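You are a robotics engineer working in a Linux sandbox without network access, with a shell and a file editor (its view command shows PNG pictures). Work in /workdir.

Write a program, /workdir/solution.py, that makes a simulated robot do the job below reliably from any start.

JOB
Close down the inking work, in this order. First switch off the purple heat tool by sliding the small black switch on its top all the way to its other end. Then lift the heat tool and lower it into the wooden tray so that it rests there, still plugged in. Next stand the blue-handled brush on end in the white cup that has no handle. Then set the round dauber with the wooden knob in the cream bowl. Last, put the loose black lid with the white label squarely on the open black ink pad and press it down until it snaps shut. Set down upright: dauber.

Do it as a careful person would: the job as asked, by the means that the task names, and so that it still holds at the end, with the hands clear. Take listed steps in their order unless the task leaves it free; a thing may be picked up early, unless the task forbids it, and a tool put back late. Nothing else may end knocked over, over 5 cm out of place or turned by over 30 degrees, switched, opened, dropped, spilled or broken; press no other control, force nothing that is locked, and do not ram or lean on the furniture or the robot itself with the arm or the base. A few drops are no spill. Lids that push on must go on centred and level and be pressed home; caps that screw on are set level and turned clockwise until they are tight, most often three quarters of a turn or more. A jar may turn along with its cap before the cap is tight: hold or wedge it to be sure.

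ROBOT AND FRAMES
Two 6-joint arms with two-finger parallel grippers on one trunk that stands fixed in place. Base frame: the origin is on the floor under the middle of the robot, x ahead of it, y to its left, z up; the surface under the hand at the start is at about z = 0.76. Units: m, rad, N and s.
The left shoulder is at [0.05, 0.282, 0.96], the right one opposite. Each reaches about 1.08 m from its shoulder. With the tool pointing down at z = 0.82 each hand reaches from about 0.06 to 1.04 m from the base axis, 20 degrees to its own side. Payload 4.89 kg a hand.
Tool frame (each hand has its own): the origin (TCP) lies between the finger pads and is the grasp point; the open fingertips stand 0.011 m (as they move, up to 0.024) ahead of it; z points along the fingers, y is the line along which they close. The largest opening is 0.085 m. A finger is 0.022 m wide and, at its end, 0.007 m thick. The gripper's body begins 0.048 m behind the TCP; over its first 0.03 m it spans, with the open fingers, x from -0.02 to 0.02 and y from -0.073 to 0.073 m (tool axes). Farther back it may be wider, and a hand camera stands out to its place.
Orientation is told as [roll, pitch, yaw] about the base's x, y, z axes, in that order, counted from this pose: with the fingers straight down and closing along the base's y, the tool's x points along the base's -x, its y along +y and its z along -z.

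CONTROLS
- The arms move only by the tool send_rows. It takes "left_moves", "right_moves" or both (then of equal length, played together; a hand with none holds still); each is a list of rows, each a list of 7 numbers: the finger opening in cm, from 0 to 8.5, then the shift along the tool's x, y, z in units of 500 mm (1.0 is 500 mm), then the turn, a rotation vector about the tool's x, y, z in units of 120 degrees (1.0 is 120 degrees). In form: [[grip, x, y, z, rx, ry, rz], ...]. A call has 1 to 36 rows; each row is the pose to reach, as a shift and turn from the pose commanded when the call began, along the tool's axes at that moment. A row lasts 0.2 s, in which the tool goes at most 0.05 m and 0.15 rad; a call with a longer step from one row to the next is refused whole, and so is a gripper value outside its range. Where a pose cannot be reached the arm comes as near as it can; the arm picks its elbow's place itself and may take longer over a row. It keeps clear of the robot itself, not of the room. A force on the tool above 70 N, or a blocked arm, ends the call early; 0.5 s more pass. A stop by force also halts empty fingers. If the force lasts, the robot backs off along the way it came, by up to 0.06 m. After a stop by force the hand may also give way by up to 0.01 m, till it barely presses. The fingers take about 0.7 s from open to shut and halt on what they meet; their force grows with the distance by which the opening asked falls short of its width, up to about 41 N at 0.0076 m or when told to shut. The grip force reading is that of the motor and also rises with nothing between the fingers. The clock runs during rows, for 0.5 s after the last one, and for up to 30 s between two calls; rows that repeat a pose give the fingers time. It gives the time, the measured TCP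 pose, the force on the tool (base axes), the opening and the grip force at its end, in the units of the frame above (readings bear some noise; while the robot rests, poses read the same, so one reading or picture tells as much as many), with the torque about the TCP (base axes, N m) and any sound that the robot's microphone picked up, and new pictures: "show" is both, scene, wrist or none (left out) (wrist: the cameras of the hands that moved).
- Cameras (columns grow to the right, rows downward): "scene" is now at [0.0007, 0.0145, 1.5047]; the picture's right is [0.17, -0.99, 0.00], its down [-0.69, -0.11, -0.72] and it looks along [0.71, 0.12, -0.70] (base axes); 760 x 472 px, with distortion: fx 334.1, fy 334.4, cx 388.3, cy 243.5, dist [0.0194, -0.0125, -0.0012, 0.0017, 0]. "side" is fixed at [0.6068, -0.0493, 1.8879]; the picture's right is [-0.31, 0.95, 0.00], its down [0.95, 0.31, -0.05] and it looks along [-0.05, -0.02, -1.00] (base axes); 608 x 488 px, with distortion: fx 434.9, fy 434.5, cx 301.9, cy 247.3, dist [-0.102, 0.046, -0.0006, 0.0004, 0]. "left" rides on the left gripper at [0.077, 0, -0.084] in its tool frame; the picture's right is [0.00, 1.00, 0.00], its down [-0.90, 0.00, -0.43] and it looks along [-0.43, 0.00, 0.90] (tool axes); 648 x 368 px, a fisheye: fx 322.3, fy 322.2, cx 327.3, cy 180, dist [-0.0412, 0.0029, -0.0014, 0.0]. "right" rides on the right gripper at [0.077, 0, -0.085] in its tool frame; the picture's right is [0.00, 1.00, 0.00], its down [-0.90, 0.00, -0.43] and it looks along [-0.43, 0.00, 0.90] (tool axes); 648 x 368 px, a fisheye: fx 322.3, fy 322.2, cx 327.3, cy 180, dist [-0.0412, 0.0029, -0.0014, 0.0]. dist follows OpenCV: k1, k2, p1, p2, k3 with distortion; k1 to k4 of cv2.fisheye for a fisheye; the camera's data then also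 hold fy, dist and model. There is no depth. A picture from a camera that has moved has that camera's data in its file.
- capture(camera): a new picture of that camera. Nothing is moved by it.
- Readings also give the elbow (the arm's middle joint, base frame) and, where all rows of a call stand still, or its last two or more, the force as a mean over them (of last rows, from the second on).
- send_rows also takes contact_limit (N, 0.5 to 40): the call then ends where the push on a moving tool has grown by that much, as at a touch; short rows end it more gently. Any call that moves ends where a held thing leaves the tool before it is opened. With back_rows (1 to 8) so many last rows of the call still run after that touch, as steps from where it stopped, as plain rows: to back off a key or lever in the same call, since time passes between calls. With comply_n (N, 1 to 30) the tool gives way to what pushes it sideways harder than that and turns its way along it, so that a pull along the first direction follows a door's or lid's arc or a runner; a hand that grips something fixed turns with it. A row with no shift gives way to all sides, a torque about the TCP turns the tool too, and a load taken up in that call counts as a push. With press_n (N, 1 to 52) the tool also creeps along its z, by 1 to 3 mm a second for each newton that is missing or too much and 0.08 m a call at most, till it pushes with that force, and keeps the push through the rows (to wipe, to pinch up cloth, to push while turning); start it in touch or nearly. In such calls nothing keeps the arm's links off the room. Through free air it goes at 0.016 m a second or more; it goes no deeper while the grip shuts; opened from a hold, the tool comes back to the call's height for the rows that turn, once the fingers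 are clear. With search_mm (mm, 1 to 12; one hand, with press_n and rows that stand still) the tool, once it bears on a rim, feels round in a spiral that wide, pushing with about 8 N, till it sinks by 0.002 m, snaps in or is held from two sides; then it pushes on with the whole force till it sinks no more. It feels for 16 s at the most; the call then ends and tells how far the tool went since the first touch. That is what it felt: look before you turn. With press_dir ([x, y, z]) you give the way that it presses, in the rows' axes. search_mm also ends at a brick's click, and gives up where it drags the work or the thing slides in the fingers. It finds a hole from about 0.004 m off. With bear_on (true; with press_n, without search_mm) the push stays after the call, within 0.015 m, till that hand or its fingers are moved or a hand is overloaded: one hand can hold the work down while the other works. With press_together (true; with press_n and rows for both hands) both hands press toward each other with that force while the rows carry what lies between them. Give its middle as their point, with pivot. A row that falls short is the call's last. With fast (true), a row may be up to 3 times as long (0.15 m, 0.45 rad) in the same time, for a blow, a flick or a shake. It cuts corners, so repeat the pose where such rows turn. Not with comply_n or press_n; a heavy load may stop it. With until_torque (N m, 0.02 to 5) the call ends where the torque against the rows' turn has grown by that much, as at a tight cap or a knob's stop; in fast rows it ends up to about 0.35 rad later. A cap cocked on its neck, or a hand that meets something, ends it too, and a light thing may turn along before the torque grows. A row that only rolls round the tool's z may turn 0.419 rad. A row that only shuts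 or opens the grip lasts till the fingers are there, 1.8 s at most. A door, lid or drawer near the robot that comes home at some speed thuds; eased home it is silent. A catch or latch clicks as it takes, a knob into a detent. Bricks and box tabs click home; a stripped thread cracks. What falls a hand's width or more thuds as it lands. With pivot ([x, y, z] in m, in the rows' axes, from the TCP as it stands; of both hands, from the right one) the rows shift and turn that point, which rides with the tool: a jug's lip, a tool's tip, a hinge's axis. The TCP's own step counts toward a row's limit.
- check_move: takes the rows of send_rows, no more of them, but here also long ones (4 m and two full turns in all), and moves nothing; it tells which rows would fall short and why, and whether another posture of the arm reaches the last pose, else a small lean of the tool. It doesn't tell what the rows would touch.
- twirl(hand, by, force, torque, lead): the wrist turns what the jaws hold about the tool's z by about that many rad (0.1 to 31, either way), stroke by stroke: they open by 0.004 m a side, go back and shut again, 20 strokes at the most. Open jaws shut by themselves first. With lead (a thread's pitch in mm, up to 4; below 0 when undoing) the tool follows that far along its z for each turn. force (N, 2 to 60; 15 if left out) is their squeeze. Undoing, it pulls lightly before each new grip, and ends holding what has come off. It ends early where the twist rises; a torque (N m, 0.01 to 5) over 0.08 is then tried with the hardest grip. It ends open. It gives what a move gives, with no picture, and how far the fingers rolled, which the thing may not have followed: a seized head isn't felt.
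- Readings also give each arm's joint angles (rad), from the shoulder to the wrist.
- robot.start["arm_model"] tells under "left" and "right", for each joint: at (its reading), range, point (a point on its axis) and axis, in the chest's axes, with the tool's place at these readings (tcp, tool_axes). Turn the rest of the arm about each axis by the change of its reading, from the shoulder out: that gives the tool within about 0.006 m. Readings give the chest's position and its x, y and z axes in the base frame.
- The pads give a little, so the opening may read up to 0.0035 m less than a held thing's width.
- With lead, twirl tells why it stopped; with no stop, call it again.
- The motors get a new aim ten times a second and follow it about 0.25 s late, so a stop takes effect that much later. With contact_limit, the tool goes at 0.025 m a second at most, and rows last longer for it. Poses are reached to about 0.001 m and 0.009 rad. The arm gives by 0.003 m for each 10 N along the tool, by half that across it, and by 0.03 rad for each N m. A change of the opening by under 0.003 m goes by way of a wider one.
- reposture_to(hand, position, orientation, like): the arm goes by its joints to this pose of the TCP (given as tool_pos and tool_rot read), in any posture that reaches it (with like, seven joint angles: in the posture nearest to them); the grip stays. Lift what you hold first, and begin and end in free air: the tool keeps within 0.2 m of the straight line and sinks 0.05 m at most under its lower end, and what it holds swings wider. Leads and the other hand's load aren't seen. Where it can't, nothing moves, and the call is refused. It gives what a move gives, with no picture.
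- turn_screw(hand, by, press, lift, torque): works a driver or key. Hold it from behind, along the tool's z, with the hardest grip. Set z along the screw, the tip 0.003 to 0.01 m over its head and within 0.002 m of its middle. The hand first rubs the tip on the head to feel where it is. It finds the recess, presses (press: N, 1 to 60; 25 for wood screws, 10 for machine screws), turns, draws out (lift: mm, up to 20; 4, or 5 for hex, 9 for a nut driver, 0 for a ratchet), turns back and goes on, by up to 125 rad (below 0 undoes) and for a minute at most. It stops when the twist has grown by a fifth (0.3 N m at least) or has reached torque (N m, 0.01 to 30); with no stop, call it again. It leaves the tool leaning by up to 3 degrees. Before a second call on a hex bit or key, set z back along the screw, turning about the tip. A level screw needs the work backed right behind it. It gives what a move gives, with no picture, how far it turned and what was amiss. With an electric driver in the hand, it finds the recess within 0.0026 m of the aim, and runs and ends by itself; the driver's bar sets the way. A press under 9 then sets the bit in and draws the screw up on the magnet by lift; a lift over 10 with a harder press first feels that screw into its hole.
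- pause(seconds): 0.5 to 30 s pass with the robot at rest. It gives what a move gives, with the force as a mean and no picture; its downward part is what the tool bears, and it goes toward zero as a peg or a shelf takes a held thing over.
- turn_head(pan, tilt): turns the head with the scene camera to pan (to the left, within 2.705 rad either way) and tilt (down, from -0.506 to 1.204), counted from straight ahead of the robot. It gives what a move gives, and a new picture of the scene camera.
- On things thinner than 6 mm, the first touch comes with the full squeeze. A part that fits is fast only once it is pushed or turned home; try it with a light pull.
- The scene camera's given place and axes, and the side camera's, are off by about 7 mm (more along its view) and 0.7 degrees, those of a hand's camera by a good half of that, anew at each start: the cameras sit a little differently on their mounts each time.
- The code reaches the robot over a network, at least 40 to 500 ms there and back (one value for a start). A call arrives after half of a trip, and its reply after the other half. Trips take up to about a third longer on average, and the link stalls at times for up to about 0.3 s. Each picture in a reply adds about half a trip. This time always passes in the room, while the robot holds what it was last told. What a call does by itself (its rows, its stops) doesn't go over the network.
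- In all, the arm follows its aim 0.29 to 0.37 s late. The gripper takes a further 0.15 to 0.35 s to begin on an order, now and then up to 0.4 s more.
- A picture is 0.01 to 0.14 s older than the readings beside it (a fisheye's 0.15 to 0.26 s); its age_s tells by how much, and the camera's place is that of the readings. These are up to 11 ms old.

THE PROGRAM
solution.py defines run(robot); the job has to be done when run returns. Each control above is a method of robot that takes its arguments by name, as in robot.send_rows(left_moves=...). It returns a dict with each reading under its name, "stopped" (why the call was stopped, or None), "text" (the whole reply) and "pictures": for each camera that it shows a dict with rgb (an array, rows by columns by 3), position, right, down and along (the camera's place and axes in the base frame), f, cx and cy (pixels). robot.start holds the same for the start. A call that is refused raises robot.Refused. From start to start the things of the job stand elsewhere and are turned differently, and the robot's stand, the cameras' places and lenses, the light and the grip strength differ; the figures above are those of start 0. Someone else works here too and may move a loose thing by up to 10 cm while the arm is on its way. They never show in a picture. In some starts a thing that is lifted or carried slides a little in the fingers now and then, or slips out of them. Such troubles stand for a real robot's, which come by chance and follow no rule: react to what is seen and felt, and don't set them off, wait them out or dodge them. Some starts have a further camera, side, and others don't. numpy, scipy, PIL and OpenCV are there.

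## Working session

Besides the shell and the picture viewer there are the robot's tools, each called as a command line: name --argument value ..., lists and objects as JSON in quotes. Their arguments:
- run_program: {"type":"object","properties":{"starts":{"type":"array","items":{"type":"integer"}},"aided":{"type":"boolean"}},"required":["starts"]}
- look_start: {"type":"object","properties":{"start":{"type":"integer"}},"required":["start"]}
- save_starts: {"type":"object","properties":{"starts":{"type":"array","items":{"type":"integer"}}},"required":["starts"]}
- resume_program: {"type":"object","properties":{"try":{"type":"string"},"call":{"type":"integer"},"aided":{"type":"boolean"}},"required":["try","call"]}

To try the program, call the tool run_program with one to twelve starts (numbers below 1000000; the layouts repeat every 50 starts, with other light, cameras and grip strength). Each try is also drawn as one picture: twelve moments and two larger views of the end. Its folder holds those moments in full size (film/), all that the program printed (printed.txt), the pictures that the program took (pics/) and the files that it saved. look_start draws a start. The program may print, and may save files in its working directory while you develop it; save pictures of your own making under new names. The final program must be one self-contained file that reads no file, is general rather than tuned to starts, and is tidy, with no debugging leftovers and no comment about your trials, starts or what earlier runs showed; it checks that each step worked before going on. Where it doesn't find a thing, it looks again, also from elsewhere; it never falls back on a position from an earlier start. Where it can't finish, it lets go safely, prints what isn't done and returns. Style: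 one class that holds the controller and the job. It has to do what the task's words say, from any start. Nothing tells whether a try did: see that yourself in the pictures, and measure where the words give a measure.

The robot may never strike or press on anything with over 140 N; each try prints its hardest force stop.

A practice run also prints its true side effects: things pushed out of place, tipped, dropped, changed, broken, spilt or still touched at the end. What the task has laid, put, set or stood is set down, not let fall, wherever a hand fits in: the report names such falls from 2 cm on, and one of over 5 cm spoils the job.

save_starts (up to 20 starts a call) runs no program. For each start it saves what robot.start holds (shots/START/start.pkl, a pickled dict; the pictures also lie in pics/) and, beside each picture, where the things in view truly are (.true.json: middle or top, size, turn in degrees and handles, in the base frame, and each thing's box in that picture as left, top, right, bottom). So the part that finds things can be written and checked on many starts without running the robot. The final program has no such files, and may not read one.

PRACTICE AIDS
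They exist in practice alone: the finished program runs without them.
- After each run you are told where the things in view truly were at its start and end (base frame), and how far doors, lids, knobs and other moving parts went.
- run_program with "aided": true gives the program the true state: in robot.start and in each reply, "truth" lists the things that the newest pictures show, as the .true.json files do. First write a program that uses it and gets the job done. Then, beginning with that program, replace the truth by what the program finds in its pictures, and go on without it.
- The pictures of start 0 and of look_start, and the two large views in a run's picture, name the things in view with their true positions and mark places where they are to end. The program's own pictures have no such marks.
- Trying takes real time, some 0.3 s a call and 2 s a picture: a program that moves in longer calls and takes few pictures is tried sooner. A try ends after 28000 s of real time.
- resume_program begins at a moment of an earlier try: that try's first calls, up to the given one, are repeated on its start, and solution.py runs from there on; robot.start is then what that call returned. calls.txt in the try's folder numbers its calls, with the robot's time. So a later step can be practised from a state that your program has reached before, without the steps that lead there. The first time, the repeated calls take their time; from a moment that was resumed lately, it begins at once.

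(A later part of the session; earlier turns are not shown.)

```bash
cd /workdir && cat runs/010_start2/log.txt && cat mk.sh && cat dev.py
```

```text
   MOVED ink pad lid [0.72, 0.01, 0.766] -90.0 -> [1.0, 0.0, 0.775] -82.0 0
   MOVED ink pad lid [1.0, 0.0, 0.775] -82.0 -> [0.72, 0.01, 0.766] -90.0 0
   MOVED ink pad lid [0.72, 0.01, 0.766] -90.0 -> [1.0, 0.0, 0.775] -82.0 0
   MOVED ink pad lid [1.0, 0.0, 0.775] -82.0 -> [0.72, 0.01, 0.766] -90.0 0
   MOVED ink pad lid [0.72, 0.01, 0.766] -90.0 -> [1.0, 0.0, 0.775] -82.0 0
   MOVED ink pad lid [1.0, 0.0, 0.775] -82.0 -> [0.72, 0.01, 0.766] -90.0 0
   MOVED ink pad lid [0.72, 0.01, 0.766] -90.0 -> [1.0, 0.0, 0.775] -82.0 0
   MOVED ink pad lid [1.0, 0.0, 0.775] -82.0 -> [0.72, 0.01, 0.766] -90.0 0
   MOVED ink pad lid [0.72, 0.01, 0.766] -90.0 -> [1.0, 0.0, 0.775] -82.0 0
   MOVED ink pad lid [1.0, 0.0, 0.775] -82.0 -> [0.72, 0.01, 0.766] -90.0 0
   MOVED ink pad lid [0.72, 0.01, 0.766] -90.0 -> [1.0, 0.0, 0.775] -82.0 0
   11 c39 prepare-look_at find heat tool True 0.78 err [-0.8  1.2  0. ] 0.8 tilt 0
   11 c39 prepare-look_at find tray True 0.95 err [-0.   0.6  0.5] -0.1 tilt 0
   11 c39 prepare-look_at find brush True 0.96 err [0.1 0.2 0. ] 0.1 tilt 1
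   11 c39 prepare-look_at find cup True 0.94 err [ 0.2 -0.1  0. ] 0.0 tilt 0
   11 c39 prepare-look_at find bowl True 0.94 err [-0.6 -1.5 -0.5] 0.0 tilt 0
   11 c39 prepare-look_at find dauber True 0.89 err [-0.8 -0.6  0. ] 0.0 tilt 0
   11 c39 prepare-look_at find lid True 0.91 err [-280.1   10.5   -8.5] -8.5 tilt 0
   11 c39 prepare-look_at find pad True 0.77 err [-0.7 -0.3 -0.5] 0.7 tilt 0
STEP switch_off call 40 t 91.7
   12 c43 switch_off-approach track heat tool True 0.74 err [-0.2  1.1  0. ] 0.5 tilt 0
   13 c45 switch_off best switch 1.0 
   switch at 2.1 0.012
   14 c49 switch_off-descend track heat tool True 0.78 err [-0.6  0.8  0. ] 0.4 tilt 0
   15 c52 switch_off-descend track heat tool True 0.75 err [-0.5  0.7  0. ] 0.4 tilt 0
   touch -0.1 True
   heard: click
   16 c61 is_switched_off track heat tool True 0.78 err [-0.4  1.1  0. ] 0.6 tilt 0
   16 c61 is_switched_off best switch 1.0 
   switch at 14.5 -0.0
RESULT switch_off True
STEP stow_tool call 61 t 142.1
   cord [ -46. -172. -183. -258. -206. -126.] []
   18 c66 stow_tool-approach track heat tool True 0.91 err [-0.3  0.7  0. ] 0.5 tilt 0
   19 c69 pick-descend track heat tool True 0.84 err [-0.3  0.4  0. ] 0.2 tilt 0
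   20 c72 pick-descend track heat tool True 0.75 err [0.3 1.  0. ] 0.1 tilt 0
   21 c78 stow_tool-pick load heat tool 0.77  err [-0.3 -0.1 -0. ] 0.3 tilt 0
   MOVED ink pad lid [1.0, 0.0, 0.775] -82.0 -> [0.72, 0.01, 0.766] -90.0 0
   MOVED kraft backing card [0.685, -0.35, 0.76] -86.0 -> [0.692, -0.345, 0.76] -85.0 0
   22 c82 stow_tool-bring load heat tool 0.67 slid err [0.1 1.2 1.4] 0.1 tilt 0
   22 c82 stow_tool-bring track tray True 0.89 err [ 1.4 -1.   0.5] -0.2 tilt 0
   23 c86 stow_tool-set_down load heat tool 0.59 slid err [-0.6  1.1  2. ] -0.7 tilt 2
   23 c86 stow_tool-set_down track tray True 0.86 err [ 1.7 -0.9  0.5] 0.3 tilt 0
   touch 2.4 True
   24 c93 is_in_tray-look_at track heat tool True 0.68 err [0.3 0.7 3.4] -0.1 tilt 1
   24 c93 is_in_tray-look_at track tray True 0.93 err [ 0.5 -0.   0.5] 0.0 tilt 0
RESULT stow_tool True
STEP stand_brush call 94 t 204.9
   25 c97 stand_brush-approach track brush True 1.0 err [-0.9 -0.5  0. ] -0.0 tilt 1
   26 c100 pick-descend track brush True 0.93 err [-1.2 -0.2  0. ] -0.0 tilt 1
   27 c103 pick-descend track brush True 0.94 err [ 0.6 -0.5  0. ] -0.1 tilt 1
   28 c107 stand_brush-pick load brush 1.0  err [-1.3  0.3  0. ] 0.0 tilt 1
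   29 c112 stand_brush-look_at load brush 0.98  err [-1.2 -0.6 -0.5] 0.1 tilt 26
   29 c112 stand_brush-look_at track cup True 0.99 err [-1.  -0.4  0. ] 0.0 tilt 0
   30 c115 stand_brush load brush 0.77  err [ 0.3  0.  -1.6] -0.4 tilt 74
   31 c118 stand_brush load brush 0.76  err [-0.3  0.2 -1.6] 0.1 tilt 74
   31 c118 stand_brush track cup True 0.41 err [-0.6 -1.1  0. ] 0.0 tilt 0
   touch -0.0 True
   33 c127 is_in_cup-look_at track cup True 0.92 err [-0.5 -0.3  0. ] 0.0 tilt 0
   33 c127 is_in_cup-look_at best brush 0.85 err [-1.2 -0.2 -2.8] 0.2 tilt 54
RESULT stand_brush True
STEP set_dauber call 127 t 266.7
   34 c130 set_dauber-approach track dauber True 0.9 err [-0.5 -0.6  0. ] 0.0 tilt 0
   35 c133 pick-descend track dauber True 0.82 err [-0.4 -0.5  0. ] 0.0 tilt 0
   36 c136 pick-descend track dauber True 0.65 err [-2.3 -0.4  0. ] 0.0 tilt 0
   37 c140 set_dauber-pick load dauber 0.67  err [-0.4 -0.2 -1. ] 0.0 tilt 0
   38 c144 set_dauber-bring load dauber 0.88 slid err [ 7.6  0.3 -8.4] 0.0 tilt 0
   38 c144 set_dauber-bring track bowl True 0.77 err [-0.4 -0.1 -0.5] 0.0 tilt 0
   39 c148 set_dauber-set_down load dauber 0.88 slid err [ 7.3 -0.7 -8.9] 0.0 tilt 2
   39 c148 set_dauber-set_down track bowl True 0.79 err [-0.6 -0.1 -0.5] 0.0 tilt 0
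   touch -8.4 True
Trouble: the dauber does not come to rest in the bowl.
   40 c155 set_dauber-bring load dauber 0.79  err [ 6.7  3.1 -9.2] 0.0 tilt 2
   40 c155 set_dauber-bring track bowl True 0.93 err [-0.5 -0.4 -0.5] 0.0 tilt 0
   41 c159 set_dauber-set_down load dauber 0.69  err [ 6.1  3.2 -9. ] 0.0 tilt 2
   41 c159 set_dauber-set_down track bowl True 0.79 err [-0.5 -0.2 -0.5] 0.0 tilt 0
   touch -8.5 True
Trouble: the dauber does not come to rest in the bowl.
   42 c167 set_dauber-bring load dauber 0.88  err [ 5.9  3.7 -8.9] 0.0 tilt 2
   42 c167 set_dauber-bring track bowl True 0.88 err [-0.4 -0.4 -0.5] 0.0 tilt 0
   43 c171 set_dauber-set_down load dauber 0.78  err [ 6.7  4.  -9.2] 0.0 tilt 1
   43 c171 set_dauber-set_down track bowl True 0.79 err [-0.6 -0.6 -0.5] 0.0 tilt 0
   touch -8.8 True
Trouble: the dauber does not come to rest in the bowl.
   44 c179 set_dauber-bring load dauber 0.86  err [ 6.8  3.  -8.6] 0.0 tilt 2
   44 c179 set_dauber-bring track bowl True 0.9 err [-0.3 -0.5 -0.5] 0.0 tilt 0
   45 c183 set_dauber-set_down load dauber 0.76  err [ 6.6  4.  -9.3] 0.0 tilt 1
   45 c183 set_dauber-set_down track bowl True 0.76 err [-0.5 -0.3 -0.5] 0.0 tilt 0
   touch -8.8 False
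Trouble: the dauber does not come to rest in the bowl.
   46 c191 set_dauber-bring load dauber 0.89 slid err [ 6.5  3.6 -9.7] 0.0 tilt 1
   46 c191 set_dauber-bring track bowl True 0.9 err [-0.6 -0.4 -0.5] 0.0 tilt 0
   47 c195 set_dauber-set_down load dauber 0.76  err [ 6.2  3.6 -9.3] 0.0 tilt 2
   47 c195 set_dauber-set_down track bowl True 0.76 err [-0.6 -0.4 -0.5] 0.0 tilt 0
   touch -9.5 True
Trouble: the dauber does not come to rest in the bowl.
   touch -9.5 True
RESULT set_dauber False
STEP close_pad call 203 t 400.7
   48 c207 locate_pad-look_at find pad True 0.64 err [-0.8 -0.7 -0.5] 0.1 tilt 0
   49 c210 close_pad-approach track lid True 0.97 err [-0.3  0.5  0.5] -0.2 tilt 0
   50 c213 pick-descend track lid True 0.68 err [-0.4  0.7  0.5] -0.3 tilt 0
   51 c216 pick-descend track lid True 0.61 err [-0.7  0.7  0.5] -0.0 tilt 0
   52 c219 close_pad-pick load lid 0.79  err [-0.2  0.7 -0.5] -0.3 tilt 0
   53 c224 close_pad best lid 0.56 err [  2.5  -1.3 -14. ] 1.3 tilt 3
   53 c224 close_pad load lid 0.32 slid err [  2.4  -0.2 -11.9] 0.9 tilt 3
Trouble: something is in the way.
   54 c229 close_pad best lid 0.6 err [  4.6  -1.3 -19. ] 4.9 tilt 10
   54 c229 close_pad load lid 0.36 slid err [  4.4  -0.3 -16.9] 4.6 tilt 10
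Trouble: something is in the way.
   55 c234 close_pad best lid 0.68 err [ -0.6   0.5 -28. ] -0.1 tilt 25
   55 c234 close_pad load lid 0.45 slid err [ -0.4   1.5 -25.8] -0.5 tilt 25
Trouble: something is in the way.
   56 c239 close_pad load lid 0.72 slid err [  2.5  -8.5 -28. ] -0.4 tilt 45
Trouble: something is in the way.
   57 c244 close_pad load lid 0.72 slid err [  3.4  -8.7 -28. ] -0.1 tilt 46
   MOVED ink dauber [0.801, 0.237, 0.814] -91.0 -> [0.806, 0.227, 0.817] -104.0 16
Trouble: something is in the way.
   MOVED ink dauber [0.806, 0.227, 0.817] -104.0 -> [0.804, 0.237, 0.814] -103.0 0
   touch 4.8 True
RESULT close_pad False
END heat tool switch moved 353 turned 0 [0.55, -0.077, 0.826] None -0.0
END heat tool moved 366 turned 71 [0.543, -0.065, 0.794] 1 
END wash brush moved 242 turned 26 [0.433, 0.207, 0.838] 54 
END ink dauber moved 7 turned 13 [0.804, 0.237, 0.814] 0 
END kraft backing card moved 9 turned 1 [0.692, -0.345, 0.76] 0 
END ink pad lid moved 14 turned 1 [0.719, -0.004, 0.766] 0 
cpu 31 t 487.9 pics 58
#!/bin/bash
# build a dev solution.py; extra python lines as arguments
cd /workdir; sed 's/^        quality, pose = max(found.*/&; self.quality = quality/' main.py > solution.py; cat dev.py >> solution.py; for l in "$@"; do echo "$l" >> solution.py; done
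python3 -c "import ast;ast.parse(open('/workdir/solution.py').read())"


# ---------------------------------------------------------------- dev wrapper
import pickle, time, traceback, builtins
_N={'heat tool':'heat tool','tray':'tray for finished cards','brush':'wash brush','cup':'rinsing cup','dauber':'ink dauber','bowl':'dye bowl','pad':'black ink pad','lid':'ink pad lid'}
_LOG=open('log.txt','w')
def print(*a): builtins.print(*a,file=_LOG,flush=True)
np.set_printoptions(precision=1,suppress=True,linewidth=200)
class Spy:
    def __init__(s,robot):
        s.r=robot; s.start=robot.start; s.Refused=robot.Refused; s.truth={}; s.first={}; s.calls=0; s.job=None; s.t=0; s.take(s.start)
    def take(s,o):
        s.t=o.get('t',s.t)
        for th in o.get('truth') or []:
            n=th['name']; old=s.truth.get(n); s.first.setdefault(n,th); s.truth[n]=th
            held=s.job and s.job.load and _N[s.job.load.name]==n
            if old and 'cord' not in n and 'switch' not in n and not held and not getattr(s,'was',None)==n and norm(np.subtract(old['centre'],th['centre']))>0.004:
                print('   MOVED',n,old['centre'],old.get('yaw'),'->',th['centre'],th.get('yaw'),th.get('tilt'))
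            if held: s.was=n
            elif getattr(s,'was',None)==n: s.was=None
        for l in o['text'].split('\n'):
            if 'heard' in l: print('  ',l)
        if o.get('stopped') and 'as much as was asked' not in o['stopped']: print('   STOP',o['stopped'][:160])
        return o
    def __getattr__(s,k):
        def f(**kw):
            s.calls+=1; return s.take(getattr(s.r,k)(**kw))
        return f
class Dev(InkingJob):
    n=0
    def err(s,name,p):
        t=s.robot.truth.get(_N.get(name))
        if not t: return ''
        c=placed(p,{'dauber':(0,0,0.035),'lid':(0,0,0.0065),'cup':(0,0,0.04),'bowl':(0,0,0.0215),'tray':(0,0,0.0125),'pad':(0,0,0.0085),'heat tool':(0,0,-0.002)}.get(name,(0,0,0)))
        per=THINGS[name].period; dy=(yaw_of(p)-np.radians(t['yaw'])+per/2)%per-per/2 if per else 0
        return f"err {(c-t['centre'])*1000} {np.degrees(dy):.1f} tilt {t['tilt']}"
    def view_of(s,hand,picture,tool,opening):
        import inspect
        tag='-'.join([f.function for f in inspect.stack()[1:8] if f.function not in('look','f','g','run','attempt','<listcomp>','<module>')][:2][::-1])
        P=dict(picture); P.update(tool=(tool[:3,3],tool[:3,:3]),truth=dict(s.robot.truth),hand=hand,tag=tag,width=opening,mount=s.mount[hand],at=dict(s.at),load=s.load and dict(vars(s.load)))
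        pickle.dump(P,open(f'{s.n:02d}_{tag}.pkl','wb')); s.tag=f'{s.n:02d} c{s.robot.calls} {tag}'; s.n+=1
        return super().view_of(hand,picture,tool,opening)
    def fit(s,*a,**k):
        s.last=super().fit(*a,**k); return s.last
    def best_fit(s,name,*a,**k):
        r=super().best_fit(name,*a,**k)
        if not getattr(s,'finding',0): print('  ',s.tag,'best',name,round(r[1],2),s.err(name,r[0]))
        return r
    def switch_on(s,*a):
        r=super().switch_on(*a)
        if not getattr(s,'finding',0): print('   switch at',round(r[0]*1000,1),s.robot.truth.get('heat tool switch',{}).get('now'))
        return r
    def find(s,name,*a,**k):
        s.finding=1; r=super().find(name,*a,**k); s.finding=0
        print('  ',s.tag,'find',name,r,round(getattr(s,'quality',0),2),s.err(name,s.at[name]) if r else ''); return r
    def track(s,name,*a,**k):
        r=super().track(name,*a,**k); print('  ',s.tag,'track',name,r,round(s.last[1],2),s.err(name,s.last[0])); return r
    def track_load(s,view):
        old=s.load.pose; super().track_load(view); print('  ',s.tag,'load',s.load.name,round(s.last[1],2),'slid' if s.load.pose is not old else '',s.err(s.load.name,s.tool(s.load.hand)@s.load.pose))
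    def touch_down(s,*a,**k):
        r=super().touch_down(*a,**k); print('   touch',round(r*1000,1),bool(s.now['stopped'])); return r
    def trace_cord(s,*a,**k):
        r=super().trace_cord(*a,**k); np.save('cord.npy',r); print('   cord',np.degrees(r[::10,2]).round(),np.flatnonzero(r[:,3])); return r
    def attempt(s,*a):
        f=[x for x in a if callable(x)][0]; print('STEP',f.__name__,'call',s.robot.calls,'t',s.robot.t)
        if f.__name__==globals().get('STOP_AT'): raise SystemExit
        r=super().attempt(*a); print('RESULT',f.__name__,r); return r
def run(robot):
    spy=Spy(robot); j=spy.job=Dev(spy); t=time.process_time()
    try: j.run()
    except SystemExit: pass
    except Exception: print(traceback.format_exc()); builtins.print('CRASH')
    for n,th in spy.truth.items():
        a=spy.first[n]; d=norm(np.subtract(a['centre'],th['centre'])); y=abs((th.get('yaw',0)-a.get('yaw',0)+90)%180-90)
        if (d>0.004 or y>5) and 'cord' not in n: print('END',n,f'moved {d*1000:.0f} turned {y:.0f}',th['centre'],th.get('tilt'),th.get('now',''))
    print('cpu',round(time.process_time()-t),'t',spy.t,'pics',j.n)
```

```bash
cd /workdir && wc main.py && sed -n 1,420p main.py
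```

```text
  998  5847 50770 main.py
"""Close down the inking work: heat tool, brush, dauber and ink pad lid.

Poses are 4 x 4 matrices in the base frame. Each thing is modelled as a few convex
parts and is found by laying their outlines on the colour edges in the pictures of
the hand cameras. A step that goes wrong raises RuntimeError and is begun again from
what the cameras then show.
"""
from itertools import combinations, product
from types import SimpleNamespace

import cv2
import numpy as np
from numpy.linalg import inv, norm
from scipy.ndimage import map_coordinates
from scipy.optimize import least_squares
from scipy.spatial.distance import cdist
from scipy.spatial.transform import Rotation


def shifted(x=0.0, y=0.0, z=0.0):
    pose = np.eye(4)
    pose[:3, 3] = x, y, z
    return pose


def turned(axes, angles):
    pose = np.eye(4)
    pose[:3, :3] = Rotation.from_euler(axes, angles).as_matrix()
    return pose


def nudged(step):
    """The pose made of a shift and a rotation vector."""
    pose = shifted(*step[:3])
    pose[:3, :3] = Rotation.from_rotvec(step[3:]).as_matrix()
    return pose


def raised(pose, height):
    return shifted(z=height) @ pose


def placed(pose, points):
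    return np.asarray(points) @ pose[:3, :3].T + pose[:3, 3]


def apart(one, other):
    """The level distance between two poses."""
    return norm((one - other)[:2, 3])


def yaw_of(pose):
    return np.arctan2(pose[1, 0], pose[0, 0])


def wrap(angle):
    return (angle + np.pi) % (2 * np.pi) - np.pi


def unit(vectors):
    return vectors / (norm(vectors, axis=-1, keepdims=True) + 1e-12)


def lathe(axis, *profile):
    """Points on a round body, from pairs of place along the axis and radius."""
    angles = np.linspace(0, 2 * np.pi, 32, endpoint=False)
    points = [(at, r * np.cos(a), r * np.sin(a)) for at, r in profile for a in angles]
    return np.roll(points, "xyz".index(axis), axis=1)


def block(length, width, levels, corner=0.001, middle=0.0):
    """Points on a box with rounded upright corners."""
    angles = np.linspace(0, np.pi / 2, 5)
    return np.array([(middle + sx * (length / 2 - corner * (1 - np.cos(a))),
                      sy * (width / 2 - corner * (1 - np.sin(a))), z)
                     for sx, sy, a, z in product((1, -1), (1, -1), angles, levels)])


def cloud(bodies, spacing=0.008):
    """Points spread evenly over convex bodies."""
    points = np.vstack([np.linspace(body, np.roll(body, len(body) // part, axis=0), 16).reshape(-1, 3)
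                        for body in bodies for part in (2, 4, 8)])
    return points[np.unique(np.round(points / spacing), axis=0, return_index=True)[1]]


def thing(parts, period, stances, level=0.0, sign=None):
    """The model of a thing.

    parts: points and tone of each convex part. period: the turn after which it looks
    the same, 0 if it is round. stances: the poses over the table in which it can rest.
    sign, level: the part to search for (the first, if left out) and the height of its
    outline seen from above.
    """
    return SimpleNamespace(parts=parts, period=period, stances=stances, level=level,
                           sign=sign or parts[0], cloud=cloud([points for points, _ in parts]))


TABLE = 0.76
CLUTTER = TABLE + 0.045
DOWN = np.diag([-1.0, 1.0, -1.0, 1.0])
SIDE = {"left": 1, "right": -1}
WIDE = 0.085
LENS = np.array([0.077, 0.0, -0.084])

# How far a fit may shift and turn a thing about its own axes.
FIXED = (0, 0, 0, 0, 0, 0)
FLAT = (0.02, 0.02, 0, 0, 0, 0.2)
FREE = (0.005, 0.005, 0.005, 0.05, 0.1, 0.1)

# A tone weighs log red, green and blue so that a part exceeds what is around it.
PALE = (0.5, 0.5, 0.5)
DARK = (-1.0, -1.0, -1.0)
PURPLE = (3.0, -6.0, 3.0)
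NOT_PURPLE = (-2.0, 2.0, -2.0)
BLUE = (-2.5, 0.0, 2.5)
BROWN = (2.0, 0.0, -2.0)
BEECH = (2.5, 0.0, -2.0)
BLACK = (-3.0, 0.0, 1.0)
PLAIN = (1.0, 1.0, 1.0)  # An even patch that ends at the first edge, light or dark.

TRAY_FLOOR, CUP_FLOOR, BOWL_FLOOR = 0.007, 0.005, 0.007
PAD_TOP, LID_SHUT = 0.017, 0.0085
SWITCH_ON, SWITCH_OFF, SWITCH_TOP = 0.001, 0.013, 0.0355
BRUSH_END = 0.0875
PEEL = (0.75, 0.45)

THINGS = {
    "heat tool": thing(
        [(lathe("x", (-0.056, 0.017), (-0.037, 0.0254), (0.073, 0.0263), (0.101, 0.0197)), PURPLE),
         (lathe("x", (-0.102, 0.0125), (-0.06, 0.0125)), PALE)],
        2 * np.pi, [shifted(z=0.03)]),
    "switch": thing([(block(0.0133, 0.0133, (0.024, 0.0335), 0.002), NOT_PURPLE)], np.pi, []),
    "tray": thing([(block(0.2005, 0.141, (0.004, 0.0225), 0.003), BROWN)], np.pi, [shifted()], 0.0225),
    "brush": thing(
        [(lathe("x", (-0.041, 0.005), (0.0, 0.0053), (0.05, 0.0043), (0.086, 0.0026)), BLUE),
         (block(0.021, 0.019, (-0.001, 0.003), 0.003, -0.0775), BEECH)],
        2 * np.pi, [shifted(z=0.005)]),
    "cup": thing([(lathe("z", (0.002, 0.0335), (0.08, 0.0362)), PALE)], 0, [shifted()], 0.08),
    "bowl": thing(
        [(lathe("z", (0.0, 0.028), (0.007, 0.036), (0.02, 0.0465), (0.042, 0.0523)), PALE)],
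        0, [shifted()], 0.042),
    "dauber": thing(
        [(lathe("z", (0.04, 0.0075), (0.057, 0.0136), (0.066, 0.0095)), BEECH),
         (lathe("z", (0.009, 0.0177), (0.013, 0.0177), (0.022, 0.007)), BEECH),
         (lathe("z", (0.02, 0.007), (0.042, 0.0075)), BEECH)],
        0, [shifted(z=PAD_TOP + 0.002), shifted(z=0.001), shifted(z=0.019) @ turned("y", 1.65)], 0.057),
    "lid": thing(
        [(block(0.077, 0.0513, (0.012,), 0.0095), PALE),
         (block(0.0915, 0.0685, (0.0, 0.0115), 0.007), BLACK)],
        np.pi, [shifted()], 0.012),
    "pad": thing([(block(0.0765, 0.0537, (0.0165,), 0.004), PLAIN)], np.pi, [shifted(z=0.002)], 0.012,
                 sign=(block(0.092, 0.069, (0.0, 0.012), 0.007), DARK)),
}


class InkingJob:
    """The controller of the robot and the five steps of the job."""

    def __init__(self, robot):
        self.robot = robot
        self.now = robot.start
        self.opening = {hand: WIDE for hand in SIDE}
        self.mount = {hand: np.eye(4) for hand in SIDE}
        self.heard = ""
        self.at = {}
        self.load = None
        self.overview = []

    # -------------------------------------------------------------- motion

    def tool(self, hand):
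        return shifted(*self.now[f"{hand}_tool_pos"]) @ turned("xyz", self.now[f"{hand}_tool_rot"]) @ DOWN

    def width(self, hand):
        return self.now[f"{hand}_gripper_width"]

    @staticmethod
    def posture(hand, pose):
        """Angles of the shoulder and the three wrist joints, and the stretch of the arm."""
        wrist = placed(pose, (0, 0, -0.242)) - (0.06, 0.42 * SIDE[hand], 0.96)
        radius = max(norm(wrist[:2]), 0.14)
        swing = np.arctan2(wrist[1], wrist[0]) + SIDE[hand] * np.arcsin(0.134 / radius)
        angles = Rotation.from_matrix((turned("z", -swing) @ pose @ DOWN)[:3, :3]).as_euler("YXZ")
        stretch = np.hypot(np.sqrt(radius ** 2 - 0.134 ** 2) - 0.1 * np.cos(angles[0]),
                           wrist[2] + 0.1 * np.sin(angles[0]))
        return np.array([swing, *angles]), stretch

    def reaches(self, hand, pose):
        (_, pitch, roll, spin), stretch = self.posture(hand, pose)
        return 0.22 < stretch < 0.8 and -1.3 < pitch < 0.7 and abs(roll) < 1.1 and abs(spin) < 2.85

    def path(self, hand, start, goal, pace=0.04):
        """Poses on the straight line to a goal, turning the way that the wrist can."""
        first, last = (self.posture(hand, pose)[0] for pose in (start, goal))
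        swing, pitch, roll, spin = last - first
        turn = norm([pitch, roll, abs(swing + spin) + abs(swing) / 2])
        count = int(max(norm((goal - start)[:3, 3]) / pace, turn / 0.11)) + 1
        places = np.linspace(start[:3, 3], goal[:3, 3], count + 1)[1:]
        angles = np.linspace(first, last, count + 1)[1:]
        return [shifted(*place) @ turned("z", angle[0]) @ turned("YXZ", angle[1:]) @ DOWN
                for place, angle in zip(places, angles)]

    def follow(self, hand, poses, **options):
        """Send a hand through poses; tell whether a touch stopped it."""
        for first in range(0, len(poses), 36):
            chunk, here = poses[first:first + 36], inv(self.tool(hand))
            rows = [[self.opening[hand] * 100, *(step[:3, 3] / 0.5).tolist(),
                     *(Rotation.from_matrix(step[:3, :3]).as_rotvec(degrees=True) / 120).tolist()]
                    for step in here @ chunk]
            self.now = self.robot.send_rows(**{f"{hand}_moves": rows}, **options)
            self.heard += "".join(line for line in self.now["text"].splitlines() if "heard" in line)
            if self.load and self.load.hand == hand and self.width(hand) < self.load.width / 2:
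                name = self.load.name
                self.at[name], self.load = self.tool(hand) @ self.load.pose, None
                raise RuntimeError(f"the {name} slipped out of the fingers")
            if self.now["stopped"]:
                if not options:
                    raise RuntimeError(self.now["stopped"])
                return True
            if not options and norm((self.tool(hand) - chunk[-1])[:3, 3]) > 0.02:
                raise RuntimeError(f"the {hand} arm fell short")
        return False

    def move(self, hand, goal, pace=0.04, **options):
        return self.follow(hand, self.path(hand, self.tool(hand), goal, pace), **options)

    def rise(self, hand, height, pace=0.04):
        self.move(hand, raised(self.tool(hand), height), pace)

    def settle(self, hand, goal):
        """Work off what is left of the arm's error."""
        for _ in range(3):
            if norm((self.tool(hand) - goal)[:3, 3]) > 0.0005:
                self.move(hand, goal)

    def lower(self, hand, goal):
        """Go to a goal through what should be free air."""
        if self.move(hand, goal, 0.01, contact_limit=5):
            raise RuntimeError("something is in the way")

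    def touch_down(self, hand, goal, force, depth=0.006, pace=0.0015):
        """Feel down past a goal; give the height over it of the touch."""
        self.move(hand, raised(goal, -depth), pace, contact_limit=force)
        return self.tool(hand)[2, 3] - goal[2, 3]

    def jaws(self, hand, opening):
        self.opening[hand] = opening
        self.follow(hand, [self.tool(hand)])

    def park(self, hand):
        self.travel(hand, shifted(0.36, 0.48 * SIDE[hand], 1.08) @ DOWN, WIDE)

    # ----------------------------------------------------------- clearance

    @staticmethod
    def fingertip(opening):
        """How far the fingertips stand ahead of the TCP."""
        return np.sqrt(0.057 ** 2 - (opening / 2 - 0.005) ** 2) - 0.0325

    def fingers(self, opening):
        """Corners of the two pads and of the links behind them, in the tool frame."""
        half, tip = opening / 2, self.fingertip(opening)
        pad = list(product((-0.011, 0.011), (half, half + 0.008), (tip - 0.04, tip)))
        link = [*product((-0.016, 0.016), (half + 0.002, half + 0.028), (tip - 0.035,)),
                *product((-0.02, 0.02), (0.003, 0.04 + half * 0.8), (-0.055,))]
        return [np.multiply(part, (1, side, 1)) for part in (pad, link) for side in (1, -1)]

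    def bulk(self, opening):
        """Points on the fingers, the gripper's body and the camera, in the tool frame."""
        return cloud([*self.fingers(opening), block(0.04, 0.11, (-0.08, -0.05)),
                      lathe("z", (-0.2, 0.045), (-0.08, 0.04)), block(0.06, 0.045, (-0.11, -0.07), middle=0.07)])

    def room(self, points, without=None, most=0.06):
        """The gap between points and the known things, taken as solid down to the table."""
        clouds = [placed(pose, THINGS[name].cloud) for name, pose in self.at.items()
                  if name != without and not (self.load and name == self.load.name)]
        gap = most
        for others in clouds:
            near = points[((points > others.min(axis=0) - (most, most, 1)) & (points < others.max(axis=0) + most)).all(axis=1)]
            if len(near):
                gap = min(gap, np.maximum(cdist(near[:, :2], others[:, :2]), near[:, 2:] - others[:, 2]).min())
        return gap

    def travel(self, hand, goal, opening=None):
        """Go up, across and down to a goal, no higher than the things on the way call for."""
        body = self.bulk(max(self.width(hand), opening or 0))
        if self.load and self.load.hand == hand:
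            body = np.vstack([body, placed(self.load.pose, THINGS[self.load.name].cloud)])
        here = self.tool(hand)
        for level in np.arange(min(here[2, 3], goal[2, 3]), 1.2, 0.015):
            start, end = (raised(pose, max(level - pose[2, 3], 0)) for pose in (here, goal))
            across = self.path(hand, start, end, 0.025)
            if all(points[:, 2].min() > CLUTTER and self.room(points) > 0.018
                   for points in (placed(pose, body) for pose in (start, *across))):
                break
        if start[2, 3] > here[2, 3] + 0.002:
            self.move(hand, start, 0.025)
        if opening is not None:
            self.opening[hand] = opening
        self.follow(hand, self.path(hand, self.tool(hand), end, 0.025 if self.load else 0.04) + self.path(hand, end, goal, 0.025))

    def choose(self, hand, options, opening, without=None, enough=0.02):
        """Of pairs of a tool pose and a cost, the index of the best with room round it."""
        body, merits = self.bulk(opening), []
        for pose, cost in options:
            usable = self.reaches(hand, pose) and self.reaches(hand, raised(pose, 0.1))
            room = self.room(placed(pose, body), without, enough) if usable else -np.inf
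            merits.append(room - cost - 0.001 * abs(self.posture(hand, pose)[0][3]))
        if max(merits, default=-np.inf) == -np.inf:
            raise RuntimeError(f"it is out of the {hand} hand's reach")
        return int(np.argmax(merits))

    # ------------------------------------------------------------- cameras

    def view_of(self, hand, picture, tool, opening):
        """A picture of a hand camera, with what is needed to measure in it."""
        given = np.eye(4)
        given[:3] = np.transpose([picture[key] for key in ("right", "down", "along", "position")])
        view = SimpleNamespace(
            given=given, camera=given @ self.mount[hand], dist=picture["dist"],
            colour=np.log(picture["rgb"].astype(np.float32) + 12),
            focus=np.array([picture["f"], picture["fy"]]), middle=np.array([picture["cx"], picture["cy"]]))
        rows, columns = np.indices(view.colour.shape[:2])
        view.clear = np.uint8(np.hypot(columns - view.middle[0], rows - view.middle[1]) < 325)
        view.clear[[0, -1]] = view.clear[:, [0, -1]] = 0
        return self.hiding(view, [placed(tool, part) for part in self.fingers(opening)])

    def look(self, hand):
        """Take a picture at rest. What the hand holds is measured in it and then masked."""
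        self.follow(hand, [self.tool(hand)] * 2)
        picture = self.robot.capture(camera=hand)["pictures"][hand]
        view = self.view_of(hand, picture, self.tool(hand), self.width(hand))
        if self.load and self.load.hand == hand:
            self.track_load(view)
            view = self.without(view, self.load.name, self.tool(hand) @ self.load.pose)
        return view

    @staticmethod
    def viewpoint(spot, yaw, distance, pitch=0.0):
        """The tool pose that has a spot in the clear upper half of the picture."""
        ahead = LENS + distance * np.array([-0.26, 0, 0.966])
        return shifted(*spot) @ turned("ZY", (yaw, pitch)) @ DOWN @ shifted(*-ahead)

    def look_at(self, hand, spot, yaw, distance):
        """Look at a spot from the direction nearest to yaw that the arm can manage."""
        options = [(self.viewpoint(spot, yaw + turn, distance, pitch), abs(turn) / 50 + abs(pitch) / 20)
                   for turn, pitch in product(np.radians(range(-180, 180, 30)), (0, -0.25, -0.5))]
        self.travel(hand, options[self.choose(hand, options, self.width(hand))][0])
        return self.look(hand)

    @staticmethod
    def project(view, points):
        local = (points - view.camera[:3, 3]) @ view.camera[:3, :3]
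        radius = np.hypot(local[..., 0], local[..., 1]) + 1e-9
        angle = np.arctan2(radius, local[..., 2])
        bent = angle * np.polyval([*view.dist[::-1], 1], np.minimum(angle, 1.5) ** 2)
        return local[..., :2] * (bent / radius)[..., None] * view.focus + view.middle

    @staticmethod
    def sample(image, pixels):
        return cv2.remap(image, np.float32(pixels), None, cv2.INTER_LINEAR)

    @staticmethod
    def plane(middle, span, height, cell):
        """A level grid of points, with x along its columns and y along its rows."""
        xs, ys = (np.arange(-reach, reach, cell) + at for at, reach in zip(middle, span))
        return np.stack(np.broadcast_arrays(xs, ys[:, None], height), axis=-1)

    def outline(self, view, points, count=60):
        """Points round a convex body as the camera sees it, their pixels and outward normals."""
        rays = points - view.camera[:3, 3]
        ahead = unit(unit(rays).mean(axis=0))
        right = unit(np.cross(view.camera[:3, 1], ahead))
        flat = rays @ np.transpose([right, np.cross(ahead, right)]) / (rays @ ahead)[:, None]
        ring = cv2.convexHull(np.float32(flat), returnPoints=False)[:, 0]
        ring = np.append(ring, ring[0])
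        way = np.append(0, np.cumsum(norm(np.diff(flat[ring], axis=0), axis=1)))
        stops = (np.arange(count) + np.array([[0.5], [0.4], [0.6]])) * way[-1] / count
        places = np.stack([np.interp(stops, way, column) for column in points[ring].T], axis=-1)
        pixels, before, after = self.project(view, places)
        return places[0], pixels, unit((after - before)[:, ::-1] * (1, -1))

    def hiding(self, view, bodies, margin=4):
        """A copy of a view in which the pixels that convex bodies cover tell nothing."""
        clear = view.clear.copy()
        for points in bodies:
            _, pixels, normals = self.outline(view, points)
            cv2.fillPoly(clear, [np.int32(pixels + margin * normals)], 0)
        return SimpleNamespace(**{**vars(view), "clear": clear})

    def without(self, view, name, pose):
        return self.hiding(view, [placed(pose, points) for points, _ in THINGS[name].parts], 3)

    def matches(self, views, middle, cell=0.001, half=12, reach=16):
        """Corners seen in two views: the two views' numbers and where each puts it on the table."""
        grid, maps, found = self.plane(middle, (0.35, 0.35), TABLE, cell), [], []
        for view in views:
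            pixels = self.project(view, grid)
            grey = self.sample(np.exp(view.colour).mean(axis=-1), pixels)
            clear = cv2.erode(self.sample(view.clear, pixels), np.ones((15, 15)), borderValue=0)
            clear[:half + reach] = clear[-half - reach:] = clear[:, :half + reach] = clear[:, -half - reach:] = 0
            corners = cv2.goodFeaturesToTrack(grey, 400, 0.004, 8, mask=clear, blockSize=7)
            maps.append((grey, clear, [] if corners is None else corners[:, 0].astype(int)))
        for pair in combinations(range(len(views)), 2):
            (one, _, corners), (other, clear, _) = (maps[number] for number in pair)
            for u, v in corners:
                if not clear[v, u]:
                    continue
                window, patch = (image[v - size:v + size + 1, u - size:u + size + 1]
                                 for image, size in ((other, half + reach), (one, half)))
                score = cv2.matchTemplate(window, patch, cv2.TM_CCOEFF_NORMED)
                _, top, _, (x, y) = cv2.minMaxLoc(score)
                if top < 0.8 or min(x, y) < 1 or max(x, y) >= 2 * reach:
                    continue
                low, high = score[[y, y - 1], [x - 1, x]], score[[y, y + 1], [x + 1, x]]
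                shift = np.array([x, y]) - reach + (high - low) / (4 * top - 2 * low - 2 * high + 1e-6)
                score[max(y - 4, 0):y + 5, max(x - 4, 0):x + 5] = 0
                if score.max() < top - 0.04:
                    found.append((pair, (grid[v, u], grid[v, u] + np.append(shift * cell, 0))))
        if len(found) < 20:
```

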